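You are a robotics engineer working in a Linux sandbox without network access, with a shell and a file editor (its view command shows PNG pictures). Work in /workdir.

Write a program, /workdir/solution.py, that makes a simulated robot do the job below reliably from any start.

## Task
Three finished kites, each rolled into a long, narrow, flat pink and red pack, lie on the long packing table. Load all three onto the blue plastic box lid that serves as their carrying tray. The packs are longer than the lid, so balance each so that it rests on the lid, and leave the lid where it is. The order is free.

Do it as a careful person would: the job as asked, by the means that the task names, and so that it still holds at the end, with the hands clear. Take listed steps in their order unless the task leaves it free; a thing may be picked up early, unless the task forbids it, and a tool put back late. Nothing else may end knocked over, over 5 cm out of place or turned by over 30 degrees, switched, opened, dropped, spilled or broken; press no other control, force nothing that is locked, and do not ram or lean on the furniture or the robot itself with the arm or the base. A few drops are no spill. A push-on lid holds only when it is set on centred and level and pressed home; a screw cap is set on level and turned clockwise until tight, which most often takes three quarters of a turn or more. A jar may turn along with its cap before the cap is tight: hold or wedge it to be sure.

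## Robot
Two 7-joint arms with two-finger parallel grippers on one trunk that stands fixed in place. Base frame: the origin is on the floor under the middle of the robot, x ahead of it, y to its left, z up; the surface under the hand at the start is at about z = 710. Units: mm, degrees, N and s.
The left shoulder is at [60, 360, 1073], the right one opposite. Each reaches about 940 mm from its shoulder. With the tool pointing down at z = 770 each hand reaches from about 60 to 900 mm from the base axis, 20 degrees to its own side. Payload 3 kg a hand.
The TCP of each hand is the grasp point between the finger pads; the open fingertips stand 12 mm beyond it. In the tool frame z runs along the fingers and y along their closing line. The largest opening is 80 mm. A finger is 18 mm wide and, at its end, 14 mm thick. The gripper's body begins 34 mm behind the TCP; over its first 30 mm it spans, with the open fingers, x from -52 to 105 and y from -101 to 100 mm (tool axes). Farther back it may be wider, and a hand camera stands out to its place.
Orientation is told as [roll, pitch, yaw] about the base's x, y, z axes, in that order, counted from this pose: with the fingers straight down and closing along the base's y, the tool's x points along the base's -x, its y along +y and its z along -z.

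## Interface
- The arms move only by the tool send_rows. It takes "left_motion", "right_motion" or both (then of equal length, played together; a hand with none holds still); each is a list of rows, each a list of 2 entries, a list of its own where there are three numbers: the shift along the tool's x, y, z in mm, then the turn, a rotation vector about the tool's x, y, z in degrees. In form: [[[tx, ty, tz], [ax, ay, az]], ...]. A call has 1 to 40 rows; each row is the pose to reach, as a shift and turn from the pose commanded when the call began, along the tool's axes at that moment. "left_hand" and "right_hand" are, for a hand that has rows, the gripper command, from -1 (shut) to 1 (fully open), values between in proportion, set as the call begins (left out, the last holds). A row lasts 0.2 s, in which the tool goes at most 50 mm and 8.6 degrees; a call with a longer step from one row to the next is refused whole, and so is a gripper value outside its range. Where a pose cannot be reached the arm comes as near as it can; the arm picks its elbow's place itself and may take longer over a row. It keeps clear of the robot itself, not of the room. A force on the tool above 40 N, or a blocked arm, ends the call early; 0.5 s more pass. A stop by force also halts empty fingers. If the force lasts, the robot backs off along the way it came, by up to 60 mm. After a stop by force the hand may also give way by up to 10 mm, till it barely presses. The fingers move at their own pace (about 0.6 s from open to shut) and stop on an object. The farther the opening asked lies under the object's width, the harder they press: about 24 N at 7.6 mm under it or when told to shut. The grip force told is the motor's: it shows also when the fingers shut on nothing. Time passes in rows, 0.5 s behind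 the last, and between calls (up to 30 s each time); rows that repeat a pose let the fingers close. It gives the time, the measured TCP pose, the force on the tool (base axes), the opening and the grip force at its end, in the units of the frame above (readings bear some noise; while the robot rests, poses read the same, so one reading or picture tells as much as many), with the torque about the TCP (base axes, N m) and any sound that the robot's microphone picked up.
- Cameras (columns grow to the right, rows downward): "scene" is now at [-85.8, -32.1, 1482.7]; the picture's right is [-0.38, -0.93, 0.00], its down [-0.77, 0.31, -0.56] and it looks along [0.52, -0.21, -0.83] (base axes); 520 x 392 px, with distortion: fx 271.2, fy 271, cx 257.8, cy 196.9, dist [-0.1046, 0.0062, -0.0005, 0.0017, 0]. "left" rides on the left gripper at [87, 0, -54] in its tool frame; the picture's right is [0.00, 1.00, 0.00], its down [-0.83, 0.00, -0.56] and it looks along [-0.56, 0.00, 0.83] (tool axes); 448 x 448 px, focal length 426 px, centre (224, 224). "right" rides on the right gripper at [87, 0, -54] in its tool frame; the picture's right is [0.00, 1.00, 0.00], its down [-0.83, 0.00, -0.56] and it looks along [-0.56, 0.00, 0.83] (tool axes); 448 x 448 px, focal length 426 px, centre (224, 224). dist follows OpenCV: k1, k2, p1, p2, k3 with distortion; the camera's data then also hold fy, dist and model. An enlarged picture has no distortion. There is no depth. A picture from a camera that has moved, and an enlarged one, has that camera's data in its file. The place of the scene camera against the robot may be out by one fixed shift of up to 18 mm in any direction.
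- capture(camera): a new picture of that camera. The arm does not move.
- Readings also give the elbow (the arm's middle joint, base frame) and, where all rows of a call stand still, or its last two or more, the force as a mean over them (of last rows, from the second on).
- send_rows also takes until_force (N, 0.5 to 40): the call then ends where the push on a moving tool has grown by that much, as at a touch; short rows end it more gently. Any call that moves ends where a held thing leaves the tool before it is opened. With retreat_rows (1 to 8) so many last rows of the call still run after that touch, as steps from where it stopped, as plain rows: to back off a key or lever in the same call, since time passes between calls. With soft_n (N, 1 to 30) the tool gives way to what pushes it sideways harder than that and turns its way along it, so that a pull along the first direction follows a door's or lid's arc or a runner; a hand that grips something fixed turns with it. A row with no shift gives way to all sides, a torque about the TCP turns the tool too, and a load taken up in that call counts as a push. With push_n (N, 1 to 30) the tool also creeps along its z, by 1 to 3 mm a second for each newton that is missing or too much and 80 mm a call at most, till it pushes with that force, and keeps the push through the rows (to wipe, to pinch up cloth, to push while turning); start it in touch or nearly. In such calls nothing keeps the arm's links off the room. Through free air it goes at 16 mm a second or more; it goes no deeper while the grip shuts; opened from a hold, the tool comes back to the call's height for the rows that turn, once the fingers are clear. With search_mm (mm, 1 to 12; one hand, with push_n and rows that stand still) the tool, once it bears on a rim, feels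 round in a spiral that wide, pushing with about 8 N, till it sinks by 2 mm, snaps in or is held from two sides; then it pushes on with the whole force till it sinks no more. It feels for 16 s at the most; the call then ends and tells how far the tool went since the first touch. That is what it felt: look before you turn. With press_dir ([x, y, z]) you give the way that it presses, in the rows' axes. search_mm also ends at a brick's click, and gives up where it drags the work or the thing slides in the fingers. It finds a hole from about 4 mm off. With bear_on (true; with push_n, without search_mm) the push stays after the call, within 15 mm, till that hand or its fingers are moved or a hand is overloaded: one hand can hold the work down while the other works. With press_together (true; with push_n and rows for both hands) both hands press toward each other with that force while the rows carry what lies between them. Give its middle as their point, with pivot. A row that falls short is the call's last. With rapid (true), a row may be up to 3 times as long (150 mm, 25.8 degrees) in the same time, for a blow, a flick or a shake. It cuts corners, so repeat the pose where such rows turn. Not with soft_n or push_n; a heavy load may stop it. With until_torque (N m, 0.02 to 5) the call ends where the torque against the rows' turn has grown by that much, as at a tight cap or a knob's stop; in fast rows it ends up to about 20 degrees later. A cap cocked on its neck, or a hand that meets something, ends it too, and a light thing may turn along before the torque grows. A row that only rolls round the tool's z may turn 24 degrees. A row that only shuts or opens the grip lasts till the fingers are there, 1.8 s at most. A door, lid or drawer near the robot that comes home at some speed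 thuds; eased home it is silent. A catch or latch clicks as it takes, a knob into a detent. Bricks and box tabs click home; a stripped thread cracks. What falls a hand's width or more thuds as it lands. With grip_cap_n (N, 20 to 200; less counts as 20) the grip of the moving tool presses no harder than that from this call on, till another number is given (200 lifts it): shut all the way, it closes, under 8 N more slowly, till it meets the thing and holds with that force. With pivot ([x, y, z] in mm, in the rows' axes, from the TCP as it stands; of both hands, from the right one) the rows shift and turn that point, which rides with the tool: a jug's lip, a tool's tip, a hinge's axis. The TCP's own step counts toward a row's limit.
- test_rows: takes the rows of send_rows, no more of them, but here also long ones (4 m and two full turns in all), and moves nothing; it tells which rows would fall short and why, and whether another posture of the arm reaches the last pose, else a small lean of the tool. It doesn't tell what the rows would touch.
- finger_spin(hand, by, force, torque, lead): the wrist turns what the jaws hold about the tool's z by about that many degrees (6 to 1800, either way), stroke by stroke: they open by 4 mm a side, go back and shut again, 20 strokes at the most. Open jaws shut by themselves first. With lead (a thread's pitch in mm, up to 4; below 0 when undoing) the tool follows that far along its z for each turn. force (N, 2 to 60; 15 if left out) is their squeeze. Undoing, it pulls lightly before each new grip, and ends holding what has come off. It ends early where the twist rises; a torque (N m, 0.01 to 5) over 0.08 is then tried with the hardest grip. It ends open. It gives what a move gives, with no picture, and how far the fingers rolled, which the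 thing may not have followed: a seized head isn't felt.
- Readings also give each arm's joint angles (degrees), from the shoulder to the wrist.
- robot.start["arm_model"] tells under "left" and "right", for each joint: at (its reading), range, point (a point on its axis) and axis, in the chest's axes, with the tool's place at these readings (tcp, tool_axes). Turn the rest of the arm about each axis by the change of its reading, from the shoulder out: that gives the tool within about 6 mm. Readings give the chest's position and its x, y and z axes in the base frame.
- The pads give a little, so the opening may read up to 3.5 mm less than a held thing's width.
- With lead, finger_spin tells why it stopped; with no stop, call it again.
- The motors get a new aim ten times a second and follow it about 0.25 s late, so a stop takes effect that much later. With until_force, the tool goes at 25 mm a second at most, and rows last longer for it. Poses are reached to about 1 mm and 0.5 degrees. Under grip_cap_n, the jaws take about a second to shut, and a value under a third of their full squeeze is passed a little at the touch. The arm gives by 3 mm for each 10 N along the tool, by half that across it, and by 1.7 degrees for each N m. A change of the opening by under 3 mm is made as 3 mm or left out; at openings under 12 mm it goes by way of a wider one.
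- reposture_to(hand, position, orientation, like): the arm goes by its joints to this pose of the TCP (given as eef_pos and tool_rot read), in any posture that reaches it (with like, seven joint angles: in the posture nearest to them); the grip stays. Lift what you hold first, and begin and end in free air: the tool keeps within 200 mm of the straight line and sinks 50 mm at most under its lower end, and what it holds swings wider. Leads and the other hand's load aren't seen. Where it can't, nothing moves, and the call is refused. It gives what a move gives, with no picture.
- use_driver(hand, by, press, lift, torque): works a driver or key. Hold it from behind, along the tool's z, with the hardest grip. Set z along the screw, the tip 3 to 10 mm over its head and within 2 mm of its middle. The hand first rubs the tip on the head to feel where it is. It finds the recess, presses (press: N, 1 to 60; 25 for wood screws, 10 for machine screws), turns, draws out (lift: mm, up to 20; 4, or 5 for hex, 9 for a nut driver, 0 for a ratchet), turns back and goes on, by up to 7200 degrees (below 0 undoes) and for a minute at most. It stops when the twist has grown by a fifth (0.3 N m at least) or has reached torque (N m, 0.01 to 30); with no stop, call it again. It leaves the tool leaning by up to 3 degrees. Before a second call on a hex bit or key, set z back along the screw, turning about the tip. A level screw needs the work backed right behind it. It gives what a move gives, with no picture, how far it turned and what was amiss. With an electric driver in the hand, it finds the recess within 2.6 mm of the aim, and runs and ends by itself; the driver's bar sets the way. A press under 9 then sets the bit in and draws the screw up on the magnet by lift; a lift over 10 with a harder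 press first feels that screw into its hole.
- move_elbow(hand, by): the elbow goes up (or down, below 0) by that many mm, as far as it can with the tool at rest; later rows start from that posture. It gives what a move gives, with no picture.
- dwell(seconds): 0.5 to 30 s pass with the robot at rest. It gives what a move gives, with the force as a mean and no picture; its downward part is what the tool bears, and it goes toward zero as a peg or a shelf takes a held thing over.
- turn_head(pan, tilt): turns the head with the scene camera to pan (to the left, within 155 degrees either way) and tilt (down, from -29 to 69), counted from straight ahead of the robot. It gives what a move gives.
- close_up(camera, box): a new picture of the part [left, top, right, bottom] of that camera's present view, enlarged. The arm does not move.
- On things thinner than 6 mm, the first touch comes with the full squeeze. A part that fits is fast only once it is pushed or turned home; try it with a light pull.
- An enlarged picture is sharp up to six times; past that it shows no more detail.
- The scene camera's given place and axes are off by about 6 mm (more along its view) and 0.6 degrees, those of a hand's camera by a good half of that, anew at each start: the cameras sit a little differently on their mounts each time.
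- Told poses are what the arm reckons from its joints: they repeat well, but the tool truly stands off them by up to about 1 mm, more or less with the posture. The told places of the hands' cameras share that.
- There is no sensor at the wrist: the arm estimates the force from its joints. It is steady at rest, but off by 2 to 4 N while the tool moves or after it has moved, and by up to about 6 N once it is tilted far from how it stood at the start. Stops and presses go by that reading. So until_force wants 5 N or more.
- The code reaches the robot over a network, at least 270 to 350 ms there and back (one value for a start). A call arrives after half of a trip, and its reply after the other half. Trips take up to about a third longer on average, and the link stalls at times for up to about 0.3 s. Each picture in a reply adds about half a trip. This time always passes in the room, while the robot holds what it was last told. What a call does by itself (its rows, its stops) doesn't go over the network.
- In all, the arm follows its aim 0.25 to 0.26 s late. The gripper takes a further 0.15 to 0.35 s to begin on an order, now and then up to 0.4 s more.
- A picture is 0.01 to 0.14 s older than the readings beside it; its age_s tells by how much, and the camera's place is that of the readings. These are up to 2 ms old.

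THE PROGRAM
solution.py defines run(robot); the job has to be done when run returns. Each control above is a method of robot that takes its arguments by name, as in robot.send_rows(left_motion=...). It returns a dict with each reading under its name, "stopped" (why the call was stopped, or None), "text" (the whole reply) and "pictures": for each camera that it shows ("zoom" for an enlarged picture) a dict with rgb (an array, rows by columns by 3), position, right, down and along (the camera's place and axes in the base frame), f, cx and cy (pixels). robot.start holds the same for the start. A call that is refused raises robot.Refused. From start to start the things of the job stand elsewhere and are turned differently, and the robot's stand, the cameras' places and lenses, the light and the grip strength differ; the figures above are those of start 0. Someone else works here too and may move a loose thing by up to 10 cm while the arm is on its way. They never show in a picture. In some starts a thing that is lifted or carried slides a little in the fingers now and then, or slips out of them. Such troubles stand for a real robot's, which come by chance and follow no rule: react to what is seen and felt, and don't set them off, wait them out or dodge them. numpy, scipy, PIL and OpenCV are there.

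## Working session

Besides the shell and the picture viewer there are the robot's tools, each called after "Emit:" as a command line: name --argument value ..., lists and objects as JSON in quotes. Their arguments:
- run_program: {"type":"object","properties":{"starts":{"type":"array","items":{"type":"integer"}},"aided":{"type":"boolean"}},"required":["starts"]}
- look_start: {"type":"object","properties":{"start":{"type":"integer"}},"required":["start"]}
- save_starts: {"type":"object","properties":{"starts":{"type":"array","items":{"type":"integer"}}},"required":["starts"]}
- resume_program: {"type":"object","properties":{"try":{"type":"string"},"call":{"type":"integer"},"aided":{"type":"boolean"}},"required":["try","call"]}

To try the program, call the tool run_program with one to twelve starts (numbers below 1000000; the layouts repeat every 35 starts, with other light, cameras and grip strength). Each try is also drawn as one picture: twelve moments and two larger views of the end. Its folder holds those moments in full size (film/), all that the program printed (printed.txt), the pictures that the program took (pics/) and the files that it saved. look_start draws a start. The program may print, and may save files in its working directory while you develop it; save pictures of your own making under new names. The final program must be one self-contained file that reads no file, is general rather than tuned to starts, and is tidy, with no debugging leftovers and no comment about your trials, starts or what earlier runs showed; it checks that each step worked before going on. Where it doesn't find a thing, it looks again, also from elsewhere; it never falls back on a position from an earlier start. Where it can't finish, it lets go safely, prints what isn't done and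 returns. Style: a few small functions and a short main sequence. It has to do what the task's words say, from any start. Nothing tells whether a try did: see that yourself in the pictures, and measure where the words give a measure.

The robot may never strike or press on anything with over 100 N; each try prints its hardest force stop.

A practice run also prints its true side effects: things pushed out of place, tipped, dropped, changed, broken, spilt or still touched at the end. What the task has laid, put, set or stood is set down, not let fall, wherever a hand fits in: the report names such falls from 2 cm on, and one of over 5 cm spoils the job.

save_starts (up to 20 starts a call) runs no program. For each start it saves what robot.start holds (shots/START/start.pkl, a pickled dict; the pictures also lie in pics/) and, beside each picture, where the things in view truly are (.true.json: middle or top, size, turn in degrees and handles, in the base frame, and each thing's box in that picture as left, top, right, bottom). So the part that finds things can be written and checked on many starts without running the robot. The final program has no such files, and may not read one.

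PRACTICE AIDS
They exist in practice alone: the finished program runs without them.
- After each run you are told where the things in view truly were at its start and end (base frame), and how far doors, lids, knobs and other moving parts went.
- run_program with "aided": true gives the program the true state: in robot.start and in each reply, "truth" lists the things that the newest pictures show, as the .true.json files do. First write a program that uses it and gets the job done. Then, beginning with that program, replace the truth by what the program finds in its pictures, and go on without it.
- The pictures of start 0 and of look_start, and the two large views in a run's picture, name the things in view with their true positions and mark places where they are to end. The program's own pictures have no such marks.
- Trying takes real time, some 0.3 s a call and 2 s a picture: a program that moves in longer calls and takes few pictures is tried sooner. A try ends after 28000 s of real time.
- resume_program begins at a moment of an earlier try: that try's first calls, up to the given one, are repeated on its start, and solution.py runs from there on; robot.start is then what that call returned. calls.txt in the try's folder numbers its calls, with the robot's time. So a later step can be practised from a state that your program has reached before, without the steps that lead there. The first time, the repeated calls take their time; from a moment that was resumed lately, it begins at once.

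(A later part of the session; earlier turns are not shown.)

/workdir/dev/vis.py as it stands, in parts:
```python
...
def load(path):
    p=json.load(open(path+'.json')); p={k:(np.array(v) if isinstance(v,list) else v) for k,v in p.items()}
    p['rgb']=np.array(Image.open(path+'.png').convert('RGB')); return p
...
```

```bash
cd /workdir; cat > dev/main.py <<'E'
"""Load the three packed kites side by side onto the blue box lid.

Each round surveys the table, moves one pack that is not yet seated and parks the arm again, so a
pack that slipped or was moved is simply met anew. A "place" is an array [x, y, angle] in the base
frame (mm, degrees); its angle is that of the thing's long side, or the yaw of a hand.
"""
from collections import namedtuple

import cv2
import numpy as np
from scipy.spatial.transform import Rotation

TABLE_Z = 710.0
PACK = (690.0, 48.0, 8.0)           # length, width, height
LID = (400.0, 290.0, 23.0)
PACK_COUNT = 3
SLOT_PITCH = 82.0                   # leaves room for a finger between two packs
SEATED = (35.0, 20.0, 5.0)          # along, across, turn: how near its slot a pack has to lie
ROUNDS = 20

SHOULDER = {"right": np.array([60.0, -360.0]), "left": np.array([60.0, 360.0])}
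PARK = {"right": np.array([380.0, -540.0, 0.0]), "left": np.array([380.0, 520.0, 0.0])}
PARK_Z, HOVER_Z = 1170.0, 800.0
REACH = (230.0, 760.0)              # of a hand that points down, from its shoulder, with a margin
REACH_MARGIN = 25.0
MOUNT_X = 195.0                     # packs stay ahead of this line, clear of the robot's mount
FINGERTIP, FINGER_THICKNESS, FULL_OPENING = 12.0, 14.0, 80.0
FINGER_ROOM = 28.0                  # the least gap beside a pack that a finger is put into
CARRY_HEIGHT = 45.0                 # of a carried pack over the table
EASY_OFFSET = 100.0                 # how far from its middle a pack is readily held
TOUCH_N = 7.0

HEAD_VIEWS = ((-10.0, 52.0), (-28.0, 48.0), (8.0, 56.0))
WORK_AREA, WORK_RADIUS = np.array([680.0, -130.0, 0.0]), 620.0
MAP_ORIGIN, MAP_STEP = np.array([0.0, -1050.0]), 2.0
MAP_POINTS = MAP_ORIGIN + MAP_STEP * np.dstack(np.meshgrid(np.arange(700), np.arange(875)))
CLEAR_FIT, PARTIAL_FIT = 0.6, 0.25  # scores of a thing in full view, and of one partly hidden

Move = namedtuple("Move", "cost hand pack offset target")


# ---------------------------------------------------------------- plane geometry

def wrap(angle):
    """The same line direction, between -90 and 90 degrees."""
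    return (angle + 90.0) % 180.0 - 90.0


def axes(place):
    """Rows: the unit vectors along and across a place."""
    c, s = np.cos(np.radians(place[2])), np.sin(np.radians(place[2]))
    return np.array([[c, s], [-s, c]])


def shifted(place, along=0.0, across=0.0, turn=0.0):
    return np.append(place[:2] + np.array([along, across]) @ axes(place), place[2] + turn)


def relative(place, origin):
    """Along, across and turn of a place, seen from another."""
    return np.append(axes(origin) @ (place[:2] - origin[:2]), wrap(place[2] - origin[2]))


def near(place, origin, tolerance):
    return bool(np.all(np.abs(relative(place, origin)) <= tolerance))


def facing_like(place, other):
    """The place, with the one of its two directions that the wrist comes to best from the other's."""
    angle = other[2] + wrap(place[2] - other[2])
    return np.append(place[:2], angle if abs(angle) <= 105 else wrap(angle))


def distance_to_box(points, place, size):
    outside = np.abs((points - place[:2]) @ axes(place).T) - np.array(size[:2]) / 2
    return np.linalg.norm(np.maximum(outside, 0.0), axis=-1)


def centre_line(pack):
    return pack[:2] + np.linspace(-0.5, 0.5, 70)[:, None] * PACK[0] * axes(pack)[0]


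def gap_between(pack, place, size):
    return distance_to_box(centre_line(pack), place, size).min() - PACK[1] / 2


def over_lid(place, lid):
    return distance_to_box(place[:2], lid, LID) == 0


def mount_overlap(pack):
    """How far a pack's near corner reaches over the line before the robot's mount."""
    return max(0.0, MOUNT_X - pack[0] + np.abs(axes(pack)[:, 0]) @ PACK[:2] / 2)


def underside_z(pack, offset, lid):
    """Height of a pack's underside, offset along it: on the table, on the lid, or sloping between."""
    if over_lid(pack, lid):
        return TABLE_Z + LID[2]
    spots = np.linspace(-0.5, 0.5, 70) * PACK[0]
    borne = spots[distance_to_box(centre_line(pack), lid, LID) == 0]
    if not len(borne):
        return TABLE_Z
    rim = borne[np.abs(borne).argmin()]
    foot = -np.copysign(PACK[0] / 2, rim)
    return TABLE_Z + LID[2] * (offset - foot) / (rim - foot)


# ---------------------------------------------------------------- finding things in a picture

def evidence(picture, size):
    """Per pixel: positive for the thing's colours, negative for its surroundings', 0 for grey."""
    hsv = cv2.cvtColor(picture["rgb"].astype(np.float32) / 255, cv2.COLOR_RGB2HSV)
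    hue, saturation, value = cv2.split(hsv)
    coloured = (saturation > 0.22) & (value > 0.12)
    woody = (hue > 20) & (hue < 50) & (saturation > 0.3)
    wood_hue = min(np.median(hue[woody]), 33.0) if woody.mean() > 0.1 else 30.0
    ground = coloured & (hue > wood_hue - 8) & (hue < 195)
    blue = coloured & (hue > 216) & (hue < 238)
    red = coloured & ((hue < wood_hue - 11) | (hue > 255))
    return np.float32(1.0 * blue - ground if size is LID else 1.0 * red - ground - 0.5 * blue)


def top_view(picture, size, underside):
    """The picture's evidence for a thing that lies at a given height, as a map seen from above."""
    z = underside + size[2] * (0.5 if size is LID else 0.75)
    rays = np.dstack([MAP_POINTS, np.full(MAP_POINTS.shape[:2], z)]) - picture["position"]
    depth = np.maximum(rays @ picture["along"], 1.0)
    x, y = rays @ picture["right"] / depth, rays @ picture["down"] / depth
    r = x * x + y * y
    k1, k2, p1, p2, k3 = picture.get("dist", np.zeros(5))
    gain = 1 + r * (k1 + r * (k2 + r * k3))
    u = picture["f"] * (x * gain + 2 * p1 * x * y + p2 * (r + 2 * x * x))
    v = picture.get("fy", picture["f"]) * (y * gain + p1 * (r + 2 * y * y) + 2 * p2 * x * y)
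    pixels = np.dstack([u + picture["cx"], v + picture["cy"]]) - 0.5
    pixels[r > 2.2] = -9.0
    return cv2.remap(evidence(picture, size), np.float32(pixels), None, cv2.INTER_LINEAR)


def search_box(view, size, guess, span, step):
    """The place within span (along, across, turn) of the guess where a box fits best, and its score."""
    inner = np.round(np.array(size[:2]) / 2 / step).astype(int)
    outer = inner + np.round(np.array([24.0, 12.0]) / step).astype(int)
    slack = np.round(np.array(span[:2]) / step).astype(int)
    half = outer + slack
    turns = int(np.ceil(np.radians(span[2]) * size[0] / (3 * step)))
    best = guess, -np.inf
    for turn in np.linspace(-span[2], span[2], 2 * turns + 1):
        place = shifted(guess, turn=turn)
        corner = shifted(place, *(-half * step))[:2]
        to_map = np.column_stack([axes(place).T * step, corner - MAP_ORIGIN]) / MAP_STEP
        patch = cv2.warpAffine(view, to_map, tuple(2 * half + 1), flags=cv2.INTER_LINEAR | cv2.WARP_INVERSE_MAP)
        inside, around = (cv2.boxFilter(patch, -1, tuple(2 * h + 1), normalize=False) for h in (inner, outer))
        score = (inside - 0.7 * (around - inside)) / np.prod(2 * inner + 1)
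        score = score[outer[1]:-outer[1], outer[0]:-outer[0]]
        row, column = np.unravel_index(score.argmax(), score.shape)
        if score[row, column] > best[1]:
            best = shifted(place, *((np.array([column, row]) - slack) * step)), score[row, column]
    return best


def fit_box(view, size, guess, span, least_score):
    """The box's place, searched coarsely and then finely; None if it fits too badly."""
    rough, _ = search_box(view, size, guess, span, 4.0)
    place, score = search_box(view, size, rough, np.minimum(span, (10.0, 10.0, 2.0)), 1.0)
    DEBUG('fit', size[0], place, score)
    return place if score >= least_score else None


def locate(picture, size, guess, underside, span, least_score=PARTIAL_FIT):
    return fit_box(top_view(picture, size, underside), size, guess, span, least_score)


def find_things(picture):
    """The lid (or None) and the packs that the picture shows, anywhere in the work area."""
    anywhere = (WORK_RADIUS, WORK_RADIUS, 90.0)
    lid = locate(picture, LID, WORK_AREA, TABLE_Z, anywhere, CLEAR_FIT / 2)
    if lid is None:
        return None, []
    view, packs = top_view(picture, PACK, TABLE_Z), []
    while len(packs) < PACK_COUNT:
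        pack = fit_box(view, PACK, WORK_AREA, anywhere, CLEAR_FIT)
        if pack is None:
            break
        view[distance_to_box(MAP_POINTS, pack, PACK) < 4] = 0
        underside = underside_z(pack, 0.0, lid)
        closer = picture["position"][:2] - pack[:2]
        pack[:2] += closer * (underside - TABLE_Z) / (picture["position"][2] - TABLE_Z)
        if underside > TABLE_Z:
            pack = locate(picture, PACK, pack, underside, (20.0, 8.0, 1.0), -np.inf)
        packs.append(np.append(pack[:2], wrap(pack[2])))
    return lid, packs


# ---------------------------------------------------------------- the robot

class Rig:
    """The robot with its latest readings; the hands always point down."""

    def __init__(self, robot):
        self.robot, self.state, self.head_shift = robot, robot.start, np.zeros(3)

    def place(self, hand):
        return np.append(self.state[hand + "_eef_pos"][:2], self.state[hand + "_tool_rot"][2])

    def z(self, hand):
        return self.state[hand + "_eef_pos"][2]

    def holds_pack(self, hand):
        return abs(self.state[hand + "_gripper_width"] - PACK[1]) < 7

    def picture(self, camera):
        picture = dict(self.robot.capture(camera=camera)["pictures"][camera])
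        if camera == "scene":
            picture["position"] = picture["position"] + self.head_shift
        return picture

    def follow(self, hand, path, opening=None, **options):
        """Pass through a list of (place, z); False if the robot stopped on the way."""
        if opening is not None:
            options[hand + "_hand"] = 2 * opening / FULL_OPENING - 1
        down = Rotation.from_euler("y", 180, degrees=True)
        for first in range(0, len(path), 40):
            back = (Rotation.from_euler("xyz", self.state[hand + "_tool_rot"], degrees=True) * down).inv()
            rows = [[back.apply(np.append(place[:2], z) - self.state[hand + "_eef_pos"]).tolist(),
                     (back * Rotation.from_euler("z", place[2], degrees=True) * down).as_rotvec(degrees=True).tolist()]
                    for place, z in path[first:first + 40]]
            self.state = self.robot.send_rows(**{hand + "_motion": rows}, **options)
            if self.state["stopped"]:
                return False
        return True

    def line(self, hand, place, z, pace):
        """A straight path that starts and ends softly, at pace mm a row on average."""
        start, start_z = self.place(hand), self.z(hand)
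        length = np.linalg.norm(np.append(place[:2] - start[:2], z - start_z))
        rows = int(max(length, 6 * abs(place[2] - start[2])) / pace) + 2
        t = np.minimum(np.arange(1, rows + 2) / rows, 1.0)
        return [(start + s * (place - start), start_z + s * (z - start_z)) for s in t * t * (3 - 2 * t)]

    def go(self, hand, place, z, pace=31.0, **options):
        """True if the hand arrived."""
        self.follow(hand, self.line(hand, place, z, pace), **options)
        return near(self.place(hand), place, (6.0, 6.0, 2.0)) and abs(self.z(hand) - z) < 6

    def set_fingers(self, hand, opening):
        self.follow(hand, [(self.place(hand), self.z(hand))] * 5, opening)

    def lower(self, hand, place, surface, lowest):
        """Go down until something is touched, which should be the surface, or to the lowest height."""
        for _ in range(3):
            before = self.z(hand)
            heights = np.linspace(before, lowest + FINGERTIP - 5, int(abs(before - lowest) / 4) + 2)[1:]
            touched = not self.follow(hand, [(place, z) for z in heights], until_force=TOUCH_N)
            if not touched or self.z(hand) < surface + FINGERTIP + 5 or before - self.z(hand) < 2:
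                return

    def park(self, hand):
        if self.z(hand) < HOVER_Z:
            self.go(hand, self.place(hand), HOVER_Z + 20, pace=20.0)
        self.go(hand, PARK[hand], PARK_Z, opening=FULL_OPENING)


# ---------------------------------------------------------------- surveying

def survey(rig):
    """The lid and the packs, from the first of the head's views that shows them all, else the best."""
    best = None, []
    for pan, tilt in HEAD_VIEWS:
        if not np.allclose(rig.state["head pan, tilt"], (pan, tilt), atol=1.0):
            rig.state = rig.robot.turn_head(pan=pan, tilt=tilt)
        lid, packs = find_things(rig.picture("scene"))
        if lid is not None and len(packs) >= len(best[1]):
            best = lid, packs
        if len(packs) == PACK_COUNT:
            break
    DEBUG('survey', *best)
    return best


def align_head_camera(rig, lid, packs):
    """Shift the head camera's given place until it agrees with the hands' cameras on the things."""
    for hand, aim in (("right", lid), ("left", np.mean(packs, axis=0))):
        x, y = aim[:2] - PARK[hand][:2]
        rig.go(hand, shifted(PARK[hand], turn=np.degrees(np.arctan2(y, x))), PARK_Z)
    right, left, head = (rig.picture(camera) for camera in ("right", "left", "scene"))
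    things = [(LID, lid, locate(right, LID, lid, TABLE_Z, (60.0, 60.0, 4.0)))]
    things += [(PACK, pack, locate(left, PACK, pack, TABLE_Z, (60.0, 32.0, 2.0), CLEAR_FIT)) for pack in packs]
    pairs = [(locate(head, size, guess, TABLE_Z, (12.0, 12.0, 2.0), CLEAR_FIT), measured)
             for size, guess, measured in things]
    pairs = [(seen, measured) for seen, measured in pairs if seen is not None and measured is not None]
    if pairs:
        slopes = [(seen[:2] - head["position"][:2]) / (head["position"][2] - TABLE_Z) for seen, _ in pairs]
        effect = np.vstack([np.column_stack([np.eye(2), slope]) for slope in slopes])
        errors = np.concatenate([measured[:2] - seen[:2] for seen, measured in pairs])
        rig.head_shift += np.linalg.solve(effect.T @ effect + 0.03 * np.eye(3), effect.T @ errors)
    DEBUG('align', rig.head_shift, pairs)
    for hand in PARK:
        rig.park(hand)


# ---------------------------------------------------------------- planning

def in_reach(hand, place, margin=0.0):
    return REACH[0] - margin <= np.linalg.norm(place[:2] - SHOULDER[hand]) <= REACH[1] + margin


def offsets_in_reach(hand, *places):
    """The spots along a pack, nearest to its middle first, that the hand reaches at all these places."""
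    offsets = np.array(sorted(range(-240, 241, 10), key=abs), float)
    for place in places:
        distance = np.linalg.norm(place[:2] + offsets[:, None] * axes(place)[0] - SHOULDER[hand], axis=1)
        offsets = offsets[(distance >= REACH[0]) & (distance <= REACH[1])]
    return offsets


def least_offset(place):
    return min((abs(o) for hand in SHOULDER for o in offsets_in_reach(hand, place)[:1]), default=1000.0)


def seated(pack, slots):
    return any(near(pack, slot, SEATED) for slot in slots)


def plan_slots(lid, packs):
    """Three places side by side on the lid: lengthwise and centred, as far as the room allows."""
    on_table = sorted((pack for pack in packs if not over_lid(pack, lid)), key=lambda pack: pack[1])
    options = []
    for turn in range(-75, 91, 15):
        for shift in range(-70, 71, 10):
            middle = shifted(shifted(lid, turn=turn), shift)
            slots = [shifted(middle, across=k * SLOT_PITCH) for k in (-1, 0, 1)]
            if not all(over_lid(shifted(slot, along), lid) for slot in slots for along in (-110, 110)):
                continue
            cost = {0: 0, 90: 200}.get(turn, 250) + 2 * abs(shift) + max(map(least_offset, slots))
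            cost += 2000 * any(mount_overlap(slot) for slot in slots)
            cost += 500 * any(gap_between(slot, pack, PACK) < 0 for slot in slots for pack in on_table[1:])
            cost += sum(3 * abs(relative(pack, middle)[0]) - 1000 for pack in packs if seated(pack, slots))
            options.append((cost, slots))
    return min(options, key=lambda option: option[0])[1]


def finger_gaps(pack, offset, lid, others):
    """The free widths to the right and to the left of a pack, offset along it."""
    edges = np.array([shifted(pack, offset, side * PACK[1] / 2)[:2] for side in (-1, 1)])
    boxes = [(other, PACK) for other in others] + ([] if over_lid(pack, lid) else [(lid, LID)])
    gaps = np.full(2, 100.0)
    for place, size in boxes:
        distances = distance_to_box(edges, place, size)
        gaps[distances.argmin()] = min(gaps[distances.argmin()], distances.min())
        if not distances.any():
            gaps[:] = 0.0
    return gaps


def best_move(pack, target, lid, others):
    """The hand and the spot on the pack that bring it to the target most easily; None if none does."""
    target, moves = facing_like(target, pack), []
    for hand in SHOULDER:
        for offset in offsets_in_reach(hand, pack, target):
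            crowded = finger_gaps(pack, offset, lid, others).min() < FINGER_ROOM
            moves.append(Move(abs(offset) + 60 * crowded, hand, pack, offset, target))
    return min(moves, key=lambda move: move.cost, default=None)


def relay_move(pack, slot, lid, others):
    """The move to a free place on the table from which the slot is reached best, with the cost of both."""
    moves = []
    for x in range(560, 721, 40):
        for y in range(-120, 241, 20):
            stop = np.array([x, y, 0.0])
            room = min([gap_between(stop, lid, LID)] + [gap_between(stop, other, PACK) for other in others])
            if room < 40 or near(pack, stop, (30.0, 30.0, 10.0)):
                continue
            first, second = best_move(pack, stop, lid, others), best_move(stop, slot, lid, others)
            if first and second:
                way = np.linalg.norm(stop[:2] - pack[:2])
                moves.append(first._replace(cost=second.cost + 0.3 * first.cost + 0.05 * way))
    return min(moves, key=lambda move: move.cost, default=None)


def plan_move(pack, slots, lid, others):
    """Straight to a free slot if the pack can be held near its middle, else by way of a relay."""
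    free = [slot for slot in slots if not any(near(other, slot, SEATED) for other in others)]
    if over_lid(pack, lid):
        slot = min(free, key=lambda slot: abs(relative(pack, slot)[1]))
    else:
        slot = max(free, key=lambda slot: np.linalg.norm(slot[:2] - SHOULDER["left"]))
    direct = best_move(pack, slot, lid, others)
    if direct and abs(direct.offset) <= EASY_OFFSET:
        return direct
    relay = relay_move(pack, slot, lid, others)
    return relay if relay and (not direct or relay.cost < abs(direct.offset) - 20) else direct


# ---------------------------------------------------------------- handling a pack

def hover_over(rig, move, lid):
    """Bring the hand over its spot on the pack; that spot as seen from close by, None if the pack is gone."""
    spot = shifted(move.pack, move.offset)
    if not rig.go(move.hand, spot, HOVER_Z):
        return None
    underside = underside_z(move.pack, 0.0, lid)
    pack = locate(rig.picture("scene"), PACK, move.pack, underside, (110.0, 16.0, 2.0))
    if pack is None or not near(pack, move.pack, (30.0, 12.0, 2.0)):
        return None
    underside = underside_z(move.pack, move.offset, lid)
    spot = locate(rig.picture(move.hand), PACK, spot, underside, (0.0, 16.0, 0.0), 0.15)
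    DEBUG('hover', spot)
    return spot


def slide_aside(rig, hand, spot, underside, distance):
    """Press on the pack with shut fingers and draw it sideways, away from its neighbour."""
    top = underside + PACK[2]
    rig.go(hand, spot, top + FINGERTIP + 25, opening=0.0)
    rig.lower(hand, spot, top, underside)
    rig.follow(hand, rig.line(hand, shifted(spot, across=distance), rig.z(hand), 4.0), push_n=6.0)


def grasp(rig, hand, spot, underside, gap):
    """Put the fingers down beside the pack and shut them; True if they hold it."""
    opening = min(FULL_OPENING, PACK[1] + gap - FINGER_THICKNESS) if gap > FINGER_ROOM / 2 else FULL_OPENING
    if not rig.go(hand, spot, underside + FINGERTIP + 25, pace=15.0, opening=opening):
        return False
    rig.lower(hand, spot, underside, underside)
    rig.go(hand, spot, max(rig.z(hand) + 0.5, underside + FINGERTIP))
    rig.set_fingers(hand, 0.0)
    return rig.holds_pack(hand)


def carry(rig, hand, target, offset, z):
    """Bring the held pack over the target, its end clear of the robot's mount; True if it is still held."""
    path = rig.line(hand, shifted(target, offset), z, 20.0)
    rig.follow(hand, [(place + [mount_overlap(shifted(place, -offset)), 0, 0], z) for place, z in path])
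    return rig.holds_pack(hand)


def bring_over_target(rig, move, lid, z):
    """Carry the pack over, following the lid if that has moved and allowing for a slide in the fingers."""
    hand, target, offset = move.hand, move.target, move.offset
    for _ in range(4):
        if not carry(rig, hand, target, offset, z):
            return False
        picture = rig.picture("scene")
        lid_now = locate(picture, LID, lid, TABLE_Z, (130.0, 130.0, 35.0))
        if lid_now is not None and over_lid(target, lid) and not near(lid_now, lid, (20.0, 20.0, 5.0)):
            target, lid = shifted(lid_now, *relative(target, lid)), lid_now
            target = facing_like(target, move.target)
        held = locate(picture, PACK, shifted(rig.place(hand), -offset), TABLE_Z + CARRY_HEIGHT, (110.0, 12.0, 1.0))
        if held is not None:
            offset = relative(rig.place(hand), held)[0]
        DEBUG('held', held, offset, lid_now)
        if near(rig.place(hand), shifted(target, offset), (15.0, 6.0, 2.0)):
            break
        if not in_reach(hand, shifted(target, offset), REACH_MARGIN):
            return carry(rig, hand, move.pack, move.offset, z)
    return True


def set_down(rig, hand, surface):
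    """Lower the held pack until it is borne, and open the fingers just clear of it."""
    rig.lower(hand, rig.place(hand), surface, TABLE_Z)
    rig.set_fingers(hand, PACK[1] + 12)


def make_move(rig, move, lid, others):
    """Do as much of the move as works; the next survey shows what came of it."""
    hand = move.hand
    spot = hover_over(rig, move, lid)
    if spot is None:
        return
    underside = underside_z(move.pack, move.offset, lid)
    right, left = finger_gaps(move.pack, move.offset, lid, others)
    DEBUG('gaps', right, left)
    if min(right, left) < FINGER_ROOM and abs(left - right) > 20:
        slide_aside(rig, hand, spot, underside, np.clip((left - right) / 2, -35.0, 35.0))
        return
    if grasp(rig, hand, spot, underside, min(right, left)):
        z = rig.z(hand) + CARRY_HEIGHT - LID[2] * over_lid(move.pack, lid)
        rig.go(hand, spot, z, pace=12.0)
        if rig.holds_pack(hand) and bring_over_target(rig, move, lid, z):
            set_down(rig, hand, TABLE_Z + LID[2] * over_lid(move.target, lid))
            return
    rig.set_fingers(hand, PACK[1] + 12)


def next_move(lid, packs, slots, earlier):
    """The move for the next pack: one that has just come to lie (it may be on top), else the rightmost."""
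    waiting = [pack for pack in packs if not seated(pack, slots)]
    waiting.sort(key=lambda pack: (any(near(pack, old, (25.0, 15.0, 3.0)) for old in earlier), pack[1]))
    for pack in waiting:
        move = plan_move(pack, slots, lid, [other for other in packs if other is not pack])
        if move:
            return move
    return None


def run(robot):
    rig = Rig(robot)
    for hand in PARK:
        rig.park(hand)
    lid, packs = survey(rig)
    if packs:
        align_head_camera(rig, lid, packs)
    earlier, loaded = [], 0
    for round_number in range(ROUNDS + 1):
        lid, packs = survey(rig)
        if lid is None:
            print("Not done: the lid was not found.")
            return
        slots = plan_slots(lid, packs)
        loaded = sum(seated(pack, slots) for pack in packs)
        move = next_move(lid, packs, slots, earlier)
        DEBUG('plan', slots, move)
        if move is None or round_number == ROUNDS:
            break
        make_move(rig, move, lid, [pack for pack in packs if pack is not move.pack])
        rig.park(move.hand)
        earlier = packs
    if loaded == PACK_COUNT:
        print("Done: all three packs lie balanced on the lid.")
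    else:
        print(f"Not done: {PACK_COUNT - loaded} of the {PACK_COUNT} packs are not seated on the lid.")
E
cat > dev/wrap.py <<'E'


# ---- development only: logging
import sys as _sys
np.set_printoptions(precision=1, suppress=True, linewidth=200, legacy='1.25')
_LOG=[]
def _s(x):
    if isinstance(x,(list,tuple)): return '('+' '.join(map(_s,x))+')'
    if isinstance(x,(float,np.floating)): return '%.2f'%x
    if isinstance(x,np.ndarray): return '['+' '.join('%.1f'%v for v in x.ravel())+']'
    return str(x)
def DEBUG(*a): _LOG.append(' '.join(map(_s,a)))
class _Spy:
    def __init__(s,r): s.r=r; s.start=r.start; s.Refused=r.Refused; s.n=0; s.seen=None
    def __getattr__(s,name):
        f=getattr(s.r,name)
        def call(**k):
            r=f(**k); s.n+=1
            if name=='send_rows':
                h='left' if 'left_motion' in k else 'right'
                DEBUG(' #%d'%s.n,r['time_s'],h,len(k[h+'_motion']),np.array(r[h+'_eef_pos']),np.array(r[h+'_tool_rot']),'w',r[h+'_gripper_width'],r[h+'_finger_force'],'F',np.array(r[h+'_ft_force']),(r['stopped'] or '')[:110], *[l for l in r['text'].split('\n') if 'sound' in l or 'hear' in l or 'short' in l])
            else: DEBUG(' #%d'%s.n,name,k)
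            if name=='capture' and 'truth' in r:
                t=[(t['name'][0],np.array(t['centre']+[wrap(t['yaw']-90*(t['name'][0]=='p'))]),t['foot_top_z']) for t in r['truth'] if t['name'] in('packed kite','box lid')]
                DEBUG('   TRUE',*['%s%s%d-%d'%(n,_s(c),*z) for n,c,z in t])
            return r
        return call
_run=run
def run(robot):
    _LOG.clear()
    try: _run(_Spy(robot))
    finally: open('log.txt','w').write('\n'.join(_LOG)+'\n')
E
cat dev/main.py dev/wrap.py > solution.py
cat > dev/t3.py <<'E'
import sys,time,json; sys.path.insert(0,'.')
from solution import *
import solution
for s in range(35):
    T=json.load(open(f'shots/{s}/pics/000_scene.true.json'))['things']
    packs=[np.array([*t['centre'][:2],wrap(t['yaw']-90)]) for t in T if t['name']=='packed kite']
    lid=[np.array([*t['centre'][:2],wrap(t['yaw'])]) for t in T if t['name']=='box lid'][0]
    out=[];earlier=[];t=time.time()
    for i in range(9):
        slots=plan_slots(lid,packs); m=next_move(lid,packs,slots,earlier)
        if i==0: lay=relative(slots[1],lid)
        if m is None: break
        g=finger_gaps(m.pack,m.offset,lid,[p for p in packs if p is not m.pack])
        earlier=packs
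        if g.min()<FINGER_ROOM and abs(g[0]-g[1])>20:
            new=shifted(m.pack,0,np.clip((g[1]-g[0])/2,-35,35)); out.append('slide')
        else:
            new=np.append(m.target[:2],wrap(m.target[2])); out.append(f"{m.hand[0]}{m.offset:.0f}"+('' if over_lid(m.target,lid) else f'>({m.target[0]:.0f},{m.target[1]:.0f})'))
        packs=[new if p is m.pack else p for p in packs]
    print(s,lid,lay,out,sum(seated(p,slots) for p in packs),'%.1f'%(time.time()-t))
E
python3 dev/t3.py; grep -ho '{"name": "[a-z ]*dispenser[^}]*}' shots/*/pics/*.true.json | head -3
```

```text
0 [ 507. -431.   78.] [0. 0. 0.] ['r0', 'r-10', 'l0>(600,160)', 'r0'] 3 0.7
1 [ 665. -244.   52.] [0. 0. 0.] ['l-100>(640,80)', 'r0', 'r-100', 'l0>(600,160)', 'r0'] 3 0.7
2 [ 830. -304.   33.] [0. 0. 0.] ['r-70', 'r-70', 'l0>(640,120)', 'r0'] 3 0.7
3 [ 887. -211.   -6.] [0. 0. 0.] ['r-70', 'r-90', 'r-120'] 3 0.6
4 [ 884. -204.  -79.] [  0.   0. -90.] ['r-90', 'r-80', 'l0>(640,220)', 'r-90'] 3 0.5
5 [ 609. -259.   46.] [0. 0. 0.] ['r-30', 'r-100', 'l0'] 3 0.2
6 [ 455. -415.   59.] [20. -0.  0.] ['r0', 'r0', 'r-60'] 3 0.2
7 [ 745. -470.  -26.] [0. 0. 0.] ['r20', 'r0', 'l0>(600,160)', 'r0'] 3 1.0
8 [ 548. -422.  -21.] [10.  0.  0.] ['r-50', 'r0', 'r-60'] 3 0.2
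9 [ 509. -254.   46.] [10. -0.  0.] ['r0', 'l0', 'l0'] 3 0.2
10 [ 566. -225.   80.] [-10.  -0.   0.] ['l-70>(640,80)', 'r0', 'l40', 'l0'] 3 0.3
11 [ 585. -428.  -47.] [0. 0. 0.] ['r0', 'r0', 'l0>(600,160)', 'r0'] 3 0.9
12 [ 525. -260.   -6.] [30. -0.  0.] ['r0', 'l-60', 'l0'] 3 0.3
13 [ 435. -292.   81.] [-50.   0.   0.] ['r0', 'r0', 'l0'] 3 0.2
14 [ 691. -266.   -4.] [0. 0. 0.] ['r-20', 'r-100', 'l-100'] 3 0.2
15 [ 843. -203.    1.] [0. 0. 0.] ['r-30', 'r-40', 'l0>(640,180)', 'r-60'] 3 0.7
16 [ 635. -314.   55.] [0. 0. 0.] ['r0', 'r0', 'r-10'] 3 0.2
17 [ 694. -297.  -89.] [0. 0. 0.] ['r0', 'r0', 'r-60'] 3 0.2
18 [ 558. -301.  -16.] [0. 0. 0.] ['r0', 'r-50', 'l-30'] 3 0.2
19 [ 818. -432.   73.] [  0.   0. -90.] ['r0', 'r-60', 'l0>(640,160)', 'r-30'] 3 0.8
20 [ 791. -364.   22.] [0. 0. 0.] ['r-10', 'r0', 'r-60'] 3 0.2
21 [ 813. -232.  -18.] [0. 0. 0.] ['r0', 'r-10', 'r-60'] 3 0.2
22 [ 737. -509.   21.] [0. 0. 0.] ['r0', 'r0', 'l-40>(680,60)', 'r0'] 3 0.8
23 [ 529. -383.  -15.] [30.  0.  0.] ['r0', 'r-10', 'l0>(600,160)', 'r0'] 3 1.1
24 [ 534. -252.   35.] [10.  0.  0.] ['r-20', 'r0', 'l0'] 3 0.2
25 [ 600. -272.   78.] [0. 0. 0.] ['r0', 'r-50', 'l20'] 3 0.2
26 [ 728. -380.   14.] [0. 0. 0.] ['r0', 'r-10', 'l0>(560,200)', 'r0'] 3 0.9
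27 [ 504. -362.    4.] [50.  0.  0.] ['r0', 'slide', 'r0', 'r-90'] 3 0.3
28 [ 681. -400.   22.] [0. 0. 0.] ['r0', 'r-10', 'l0>(600,160)', 'r0'] 3 1.0
29 [ 584. -284.  -31.] [0. 0. 0.] ['r0', 'l-80', 'l-50'] 3 0.3
30 [ 437. -284.   66.] [0. 0. 0.] ['r0', 'r0', 'l0'] 3 0.2
31 [ 766. -384.   48.] [0. 0. 0.] ['r-20', 'r0', 'r-100'] 3 0.2
32 [ 532. -412.   67.] [0. 0. 0.] ['r0', 'r0', 'r-50'] 3 0.3
33 [ 693. -503.   52.] [0. 0. 0.] ['r0', 'r-20', 'r-100'] 3 0.4
34 [ 651. -237.  -28.] [0. 0. 0.] ['l-130>(680,60)', 'r0', 'r-50', 'l-70'] 3 0.4
{"name": "tape dispenser", "centre": [892.0, 400.0, 749.0], "size": [84.0, 215.0, 78.0], "yaw": 90.0, "tilt": 0, "foot_top_z": [710.0, 788.0], "box": [316, 235, 448, 430]}
{"name": "tape dispenser", "centre": [892.0, 400.0, 749.0], "size": [84.0, 215.0, 78.0], "yaw": 90.0, "tilt": 0, "foot_top_z": [710.0, 788.0]}
{"name": "tape dispenser", "centre": [892.0, 400.0, 749.0], "size": [84.0, 215.0, 78.0], "yaw": 90.0, "tilt": 0, "foot_top_z": [710.0, 788.0], "box": [49, 148, 83, 200]}
```

Emit:
run_program --starts '[0,13,27]' --aided true

```text
start 0: the program ran to its end; ended at 111 s after 48 calls; force stops 0; side effects: none; picture: runs/006_start0/film.png
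truly, at the start (base frame, mm): packed kite middle [650.0, 20.0, 714.0], turned 90.0 degrees; box lid middle [507.0, -431.0, 722.0], turned 78.0 degrees; packed kite middle [650.0, 120.0, 714.0], turned 90.0 degrees; packed kite middle [653.0, 221.0, 714.0], turned 90.0 degrees; pack of seal bags middle [645.0, 416.0, 716.0], turned 133.0 degrees; wide taped tail middle [449.0, 305.0, 710.0], its own corners [[587.0, 262.0, 710.0], [593.0, 308.0, 710.0], [311.0, 348.0, 710.0], [305.0, 302.0, 710.0]], 100% lying open; curled ribbon middle [629.0, 443.0, 723.0], its own corners [[651.0, 397.0, 722.0], [660.0, 457.0, 726.0], [587.0, 486.0, 721.0], [626.0, 401.0, 724.0]], 100% lying open; curled ribbon middle [604.0, 471.0, 719.0], its own corners [[572.0, 375.0, 710.0], [672.0, 550.0, 713.0], [585.0, 476.0, 722.0], [552.0, 379.0, 710.0]], 100% lying open; taped tail middle [425.0, 363.0, 710.0], its own corners [[545.0, 440.0, 710.0], [533.0, 457.0, 710.0], [304.0, 286.0, 710.0], [317.0, 269.0, 710.0]], 100% lying open; curled ribbon middle [529.0, 448.0, 710.0], its own corners [[473.0, 361.0, 710.0], [598.0, 529.0, 710.0], [495.0, 437.0, 710.0], [454.0, 371.0, 710.0]], 100% lying open; curled ribbon middle [493.0, 440.0, 715.0], its own corners [[587.0, 452.0, 732.0], [559.0, 484.0, 716.0], [387.0, 416.0, 713.0], [391.0, 395.0, 710.0]], 100% lying open; taped tail middle [422.0, 388.0, 710.0], its own corners [[509.0, 273.0, 710.0], [354.0, 513.0, 710.0], [336.0, 502.0, 710.0], [491.0, 262.0, 710.0]], 100% lying open; wide rainbow ribbon middle [782.0, 424.0, 713.0], its own corners [[820.0, 269.0, 712.0], [781.0, 586.0, 710.0], [748.0, 583.0, 710.0], [783.0, 283.0, 716.0]], 100% lying open; wide pack of sealing strips middle [867.0, 312.0, 713.0], its own corners [[1000.0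, 293.0, 711.0], [999.0, 339.0, 711.0], [734.0, 332.0, 711.0], [736.0, 286.0, 711.0]], 100% lying open; curled ribbon middle [468.0, 448.0, 714.0], its own corners [[506.0, 375.0, 712.0], [483.0, 514.0, 724.0], [454.0, 526.0, 711.0], [442.0, 407.0, 711.0]], 100% lying open; curled ribbon middle [480.0, 460.0, 710.0], its own corners [[485.0, 435.0, 710.0], [572.0, 532.0, 710.0], [369.0, 444.0, 710.0], [366.0, 423.0, 710.0]], 100% lying open
truly, at the end (base frame, mm): packed kite middle [589.0, -447.0, 737.0], turned 168.0 degrees; box lid middle [507.0, -431.0, 722.0], turned 78.0 degrees; packed kite middle [503.0, -434.0, 737.0], turned 166.0 degrees; packed kite middle [653.0, 221.0, 714.0], turned 90.0 degrees
Not done: the lid was not found.

start 13: the program ran to its end; ended at 143 s after 57 calls; force stops 0; side effects: none; picture: runs/006_start13/film.png
truly, at the start (base frame, mm): packed kite middle [650.0, -30.0, 714.0], turned 90.0 degrees; box lid middle [435.0, -292.0, 722.0], turned 81.0 degrees; packed kite middle [650.0, 70.0, 714.0], turned 90.0 degrees; packed kite middle [653.0, 171.0, 714.0], turned 90.0 degrees; wide taped tail middle [449.0, 255.0, 710.0], its own corners [[587.0, 212.0, 710.0], [593.0, 257.0, 710.0], [311.0, 298.0, 710.0], [305.0, 252.0, 710.0]], 100% lying open; taped tail middle [425.0, 313.0, 710.0], its own corners [[545.0, 390.0, 710.0], [533.0, 407.0, 710.0], [304.0, 236.0, 710.0], [317.0, 219.0, 710.0]], 100% lying open; taped tail middle [423.0, 337.0, 710.0], its own corners [[509.0, 223.0, 710.0], [354.0, 463.0, 710.0], [337.0, 452.0, 710.0], [491.0, 211.0, 710.0]], 100% lying open; curled ribbon middle [493.0, 390.0, 715.0], its own corners [[587.0, 402.0, 732.0], [559.0, 434.0, 716.0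], [387.0, 366.0, 713.0], [391.0, 345.0, 710.0]], 100% lying open; curled ribbon middle [469.0, 398.0, 714.0], its own corners [[506.0, 325.0, 712.0], [483.0, 464.0, 724.0], [454.0, 476.0, 711.0], [442.0, 357.0, 711.0]], 100% lying open; curled ribbon middle [529.0, 398.0, 710.0], its own corners [[473.0, 311.0, 710.0], [598.0, 479.0, 710.0], [495.0, 387.0, 710.0], [454.0, 321.0, 710.0]], 100% lying open; pack of seal bags middle [646.0, 366.0, 716.0], turned 133.0 degrees; curled ribbon middle [630.0, 393.0, 723.0], its own corners [[651.0, 346.0, 722.0], [661.0, 407.0, 726.0], [587.0, 436.0, 721.0], [626.0, 351.0, 724.0]], 100% lying open; curled ribbon middle [480.0, 410.0, 710.0], its own corners [[485.0, 385.0, 710.0], [573.0, 482.0, 710.0], [369.0, 394.0, 710.0], [367.0, 373.0, 710.0]], 100% lying open; curled ribbon middle [604.0, 421.0, 719.0], its own corners [[573.0, 325.0, 710.0], [672.0, 500.0, 713.0], [585.0, 426.0, 722.0], [552.0, 329.0, 710.0]], 100% lying open; curled ribbon middle [467.0, 429.0, 710.0], its own corners [[430.0, 329.0, 711.0], [539.0, 508.0, 710.0], [448.0, 433.0, 710.0], [410.0, 335.0, 711.0]], 100% lying open; curled ribbon middle [459.0, 445.0, 711.0], its own corners [[436.0, 338.0, 710.0], [538.0, 536.0, 711.0], [427.0, 434.0, 710.0], [416.0, 333.0, 713.0]], 100% lying open
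truly, at the end (base frame, mm): packed kite middle [514.0, -353.0, 737.0], turned 172.0 degrees; box lid middle [435.0, -292.0, 722.0], turned 81.0 degrees; packed kite middle [432.0, -331.0, 737.0], turned 172.0 degrees; packed kite middle [359.0, -311.0, 737.0], turned 170.0 degrees
Done: all three packs lie balanced on the lid.

start 27: the program ran to its end; ended at 163 s after 66 calls; force stops 1, the hardest at 40 N; side effects: none; picture: runs/006_start27/film.png
truly, at the start (base frame, mm): packed kite middle [650.0, 20.0, 714.0], turned 90.0 degrees; box lid middle [504.0, -362.0, 722.0], turned -176.0 degrees; packed kite middle [650.0, 120.0, 714.0], turned 90.0 degrees; packed kite middle [678.0, 184.0, 714.0], turned 90.0 degrees; wide taped tail middle [449.0, 305.0, 710.0], its own corners [[587.0, 262.0, 710.0], [593.0, 308.0, 710.0], [311.0, 348.0, 710.0], [305.0, 302.0, 710.0]], 100% lying open; pack of seal bags middle [645.0, 416.0, 716.0], turned 133.0 degrees; curled ribbon middle [629.0, 443.0, 723.0], its own corners [[651.0, 397.0, 722.0], [660.0, 457.0, 726.0], [587.0, 486.0, 721.0], [626.0, 401.0, 724.0]], 100% lying open; taped tail middle [425.0, 363.0, 710.0], its own corners [[545.0, 440.0, 710.0], [533.0, 457.0, 710.0], [304.0, 286.0, 710.0], [317.0, 269.0, 710.0]], 100% lying open; curled ribbon middle [493.0, 440.0, 715.0], its own corners [[587.0, 452.0, 732.0], [559.0, 484.0, 716.0], [387.0, 416.0, 713.0], [391.0, 395.0, 710.0]], 100% lying open; curled ribbon middle [529.0, 448.0, 710.0], its own corners [[473.0, 361.0, 710.0], [598.0, 529.0, 710.0], [495.0, 437.0, 710.0], [454.0, 371.0, 710.0]], 100% lying open; taped tail middle [422.0, 388.0, 710.0], its own corners [[509.0, 273.0, 710.0], [354.0, 513.0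, 710.0], [336.0, 502.0, 710.0], [491.0, 262.0, 710.0]], 100% lying open; curled ribbon middle [604.0, 471.0, 719.0], its own corners [[572.0, 375.0, 710.0], [672.0, 550.0, 713.0], [585.0, 476.0, 722.0], [552.0, 379.0, 710.0]], 100% lying open; curled ribbon middle [468.0, 448.0, 714.0], its own corners [[506.0, 375.0, 712.0], [483.0, 514.0, 724.0], [454.0, 526.0, 711.0], [442.0, 407.0, 711.0]], 100% lying open; curled ribbon middle [480.0, 460.0, 710.0], its own corners [[485.0, 435.0, 710.0], [572.0, 532.0, 710.0], [369.0, 444.0, 710.0], [366.0, 423.0, 710.0]], 100% lying open; curled ribbon middle [466.0, 479.0, 710.0], its own corners [[430.0, 379.0, 711.0], [539.0, 559.0, 710.0], [448.0, 483.0, 710.0], [410.0, 385.0, 711.0]], 100% lying open; curled ribbon middle [460.0, 496.0, 711.0], its own corners [[542.0, 406.0, 710.0], [462.0, 531.0, 711.0], [366.0, 569.0, 710.0], [503.0, 421.0, 711.0]], 100% lying open
truly, at the end (base frame, mm): packed kite middle [559.0, -434.0, 737.0], turned 94.0 degrees; box lid middle [504.0, -362.0, 722.0], turned -176.0 degrees; packed kite middle [553.0, -354.0, 737.0], turned 95.0 degrees; packed kite middle [549.0, -275.0, 737.0], turned 94.0 degrees
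truly, parts that move: tape reel turns from 0 (shut) to 360 (open) degrees: 0 at the start, 0 to 0 on the way, 0 at the end
Done: all three packs lie balanced on the lid.
```

```bash
cd /workdir/runs; ls 006_start0; grep -v "^fit" 006_start0/log.txt | cut -c1-210 | head -24; echo ...; tail -22 006_start0/log.txt | cut -c1-200; echo; grep -B6 -A8 -i "40 N\|force on the tool [^c]" 006_start27/log.txt | cut -c1-240
```

```text
calls.txt
film
film.png
log.txt
pics
printed.txt
solution.py
 #1 3.90 right 16 [379.4 -540.0 1169.6] [0.0 0.0 0.0] w 80.00 0.10 F [-0.6 -1.9 -0.6] 
 #2 8.00 left 16 [380.0 519.5 1170.0] [0.0 0.0 0.0] w 80.00 0.10 F [0.6 -1.8 -0.1] 
 #3 turn_head {'pan': -10.0, 'tilt': 52.0}
 #4 capture {'camera': 'scene'}
   TRUE p[650.0 20.0 714.0 0.0]710-718 b[507.0 -431.0 722.0 78.0]710-733 p[650.0 120.0 714.0 0.0]710-718 p[653.0 221.0 714.0 0.0]710-718
survey [510.9 -442.9 78.5] ([638.0 122.0 0.4] [648.4 21.5 0.5] [647.0 222.0 0.4])
 #5 13.90 right 10 [379.8 -540.0 1170.0] [0.0 0.0 36.6] w 80.00 0.00 F [-1.3 -1.7 -1.5] 
 #6 17.40 left 13 [379.9 520.2 1169.9] [-0.2 0.0 -56.2] w 80.00 0.10 F [-1.8 -0.5 -0.6] 
 #7 capture {'camera': 'right'}
   TRUE p[650.0 20.0 714.0 0.0]710-718 b[507.0 -431.0 722.0 78.0]710-733 p[650.0 120.0 714.0 0.0]710-718 p[653.0 221.0 714.0 0.0]710-718
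 #8 capture {'camera': 'left'}
   TRUE p[650.0 20.0 714.0 0.0]710-718 b[507.0 -431.0 722.0 78.0]710-733 p[650.0 120.0 714.0 0.0]710-718 p[653.0 221.0 714.0 0.0]710-718
 #9 capture {'camera': 'scene'}
   TRUE p[650.0 20.0 714.0 0.0]710-718 b[507.0 -431.0 722.0 78.0]710-733 p[650.0 120.0 714.0 0.0]710-718 p[653.0 221.0 714.0 0.0]710-718
align [9.9 6.4 -6.5] (([502.1 -441.1 78.9] [509.2 -431.3 78.5]) ([638.0 122.0 0.4] [646.0 127.0 -0.0]) ([648.4 20.5 0.5] [647.4 27.5 0.1]) ([647.0 222.0 0.4] [650.0 226.0 -0.0]))
 #10 22.30 right 10 [380.3 -539.9 1170.4] [0.0 0.0 -0.1] w 80.00 0.00 F [1.6 -2.0 -0.8] 
 #11 25.80 left 13 [379.8 519.9 1170.3] [0.4 -0.2 -0.5] w 80.00 0.00 F [1.0 -0.6 -1.6] 
 #12 capture {'camera': 'scene'}
   TRUE p[650.0 20.0 714.0 0.0]710-718 b[507.0 -431.0 722.0 78.0]710-733 p[650.0 120.0 714.0 0.0]710-718 p[653.0 221.0 714.0 0.0]710-718
survey [509.0 -431.4 78.6] ([645.0 127.0 0.4] [649.0 27.0 0.4] [649.0 226.0 0.2])
plan ([589.4 -447.6 78.6] [509.0 -431.4 78.6] [428.6 -415.3 78.6]) (0.00 right [649.0 27.0 0.4] 0.00 [589.4 -447.6 78.6])
 #13 33.50 right 26 [648.3 27.4 800.9] [0.1 -0.2 0.3] w 80.00 0.00 F [0.1 -1.3 -1.1] 
 #14 capture {'camera': 'scene'}
   TRUE p[650.0 20.0 714.0 0.0]710-718 b[507.0 -431.0 722.0 78.0]710-733 p[650.0 120.0 714.0 0.0]710-718 p[653.0 221.0 714.0 0.0]710-718
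...
 #38 93.20 right 4 [499.2 -448.3 768.4] [0.0 0.0 76.4] w 47.40 22.90 F [1.9 -1.8 -1.9] 
 #39 capture {'camera': 'scene'}
   TRUE p[589.0 -447.0 737.0 78.0]733-741 b[507.0 -431.0 722.0 78.0]710-733 p[503.0 -434.0 760.0 76.0]754-765 p[653.0 221.0 714.0 0.0]710-718
fit 400.00 [506.2 -422.8 77.8] 0.51
fit 690.00 [502.2 -423.3 75.5] 0.56
held [502.2 -423.3 75.5] -24.95 [506.2 -422.8 77.8]
 #40 96.40 right 15 [499.3 -448.1 746.7] [0.1 0.2 76.4] w 47.40 23.50 F [1.3 -2.4 0.9] stopped in row 8 (right hand): the force on the tool changed by as much as was asked; the commanded pose now l
 #41 98.30 right 5 [499.3 -448.5 746.7] [0.1 -0.3 76.4] w 60.20 0.00 F [1.7 -2.2 1.1] 
 #42 100.40 right 6 [499.2 -447.9 819.7] [0.0 0.2 76.4] w 60.20 0.00 F [0.2 -0.9 0.2] 
 #43 104.70 right 17 [379.4 -541.9 1169.1] [0.3 -0.3 0.1] w 80.00 0.00 F [1.6 -2.1 -3.0] 
 #44 capture {'camera': 'scene'}
   TRUE p[589.0 -447.0 737.0 78.0]733-741 b[507.0 -431.0 722.0 78.0]710-733 p[503.0 -434.0 737.0 76.0]733-741 p[653.0 221.0 714.0 0.0]710-718
fit 400.00 [586.0 -356.0 0.8] 0.12
 #45 turn_head {'pan': -28.0, 'tilt': 48.0}
 #46 capture {'camera': 'scene'}
   TRUE p[589.0 -447.0 737.0 78.0]733-741 b[507.0 -431.0 722.0 78.0]710-733 p[503.0 -434.0 737.0 76.0]733-741 p[653.0 221.0 714.0 0.0]710-718
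fit 400.00 [419.7 -413.8 -83.6] 0.05
 #47 turn_head {'pan': 8.0, 'tilt': 56.0}
 #48 capture {'camera': 'scene'}
   TRUE p[589.0 -447.0 737.0 78.0]733-741 b[507.0 -431.0 722.0 78.0]710-733 p[503.0 -434.0 737.0 76.0]733-741 p[653.0 221.0 714.0 0.0]710-718
fit 400.00 [501.9 -422.6 78.1] 0.24
survey None ()

 #54 capture {'camera': 'left'}
   TRUE p[559.0 -434.0 737.0 4.0]733-741 b[504.0 -362.0 722.0 4.0]710-733 p[553.0 -354.0 737.0 5.0]733-741 p[678.0 184.0 714.0 0.0]710-718
fit 690.00 [600.5 186.3 0.5] 0.37
hover [600.5 186.3 0.5]
gaps 100.00 100.00
 #55 133.60 left 6 [600.5 186.0 746.7] [0.0 -0.1 0.7] w 79.90 0.10 F [-0.4 1.2 1.7] 
 #56 136.40 left 10 [600.4 186.6 722.5] [0.0 -0.1 0.7] w 79.90 0.00 F [1.8 -0.1 1.3] stopped in row 10 (left hand): the force on the tool passed its limit at 40 N (the readings are from after the
 #57 137.80 left 3 [600.3 186.7 722.5] [0.0 -0.1 0.8] w 79.90 0.20 F [1.7 -0.2 1.5] 
 #58 140.10 left 5 [600.4 186.7 722.5] [0.0 -0.1 0.8] w 47.20 41.00 F [0.6 -0.2 2.1] 
 #59 142.10 left 6 [600.4 186.1 767.5] [0.1 0.4 0.3] w 47.20 41.70 F [0.2 0.6 -0.9] 
 #60 148.30 left 27 [471.6 -279.3 768.0] [-0.1 -0.4 4.7] w 47.20 41.20 F [-0.6 1.1 1.7] 
 #61 capture {'camera': 'scene'}
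   TRUE p[559.0 -434.0 737.0 4.0]733-741 b[504.0 -362.0 722.0 4.0]710-733 p[553.0 -354.0 737.0 5.0]733-741 p[549.0 -274.0 760.0 4.0]754-766
fit 400.00 [513.7 -359.5 3.4] 0.27
fit 690.00 [556.0 -267.4 4.2] 0.55
```

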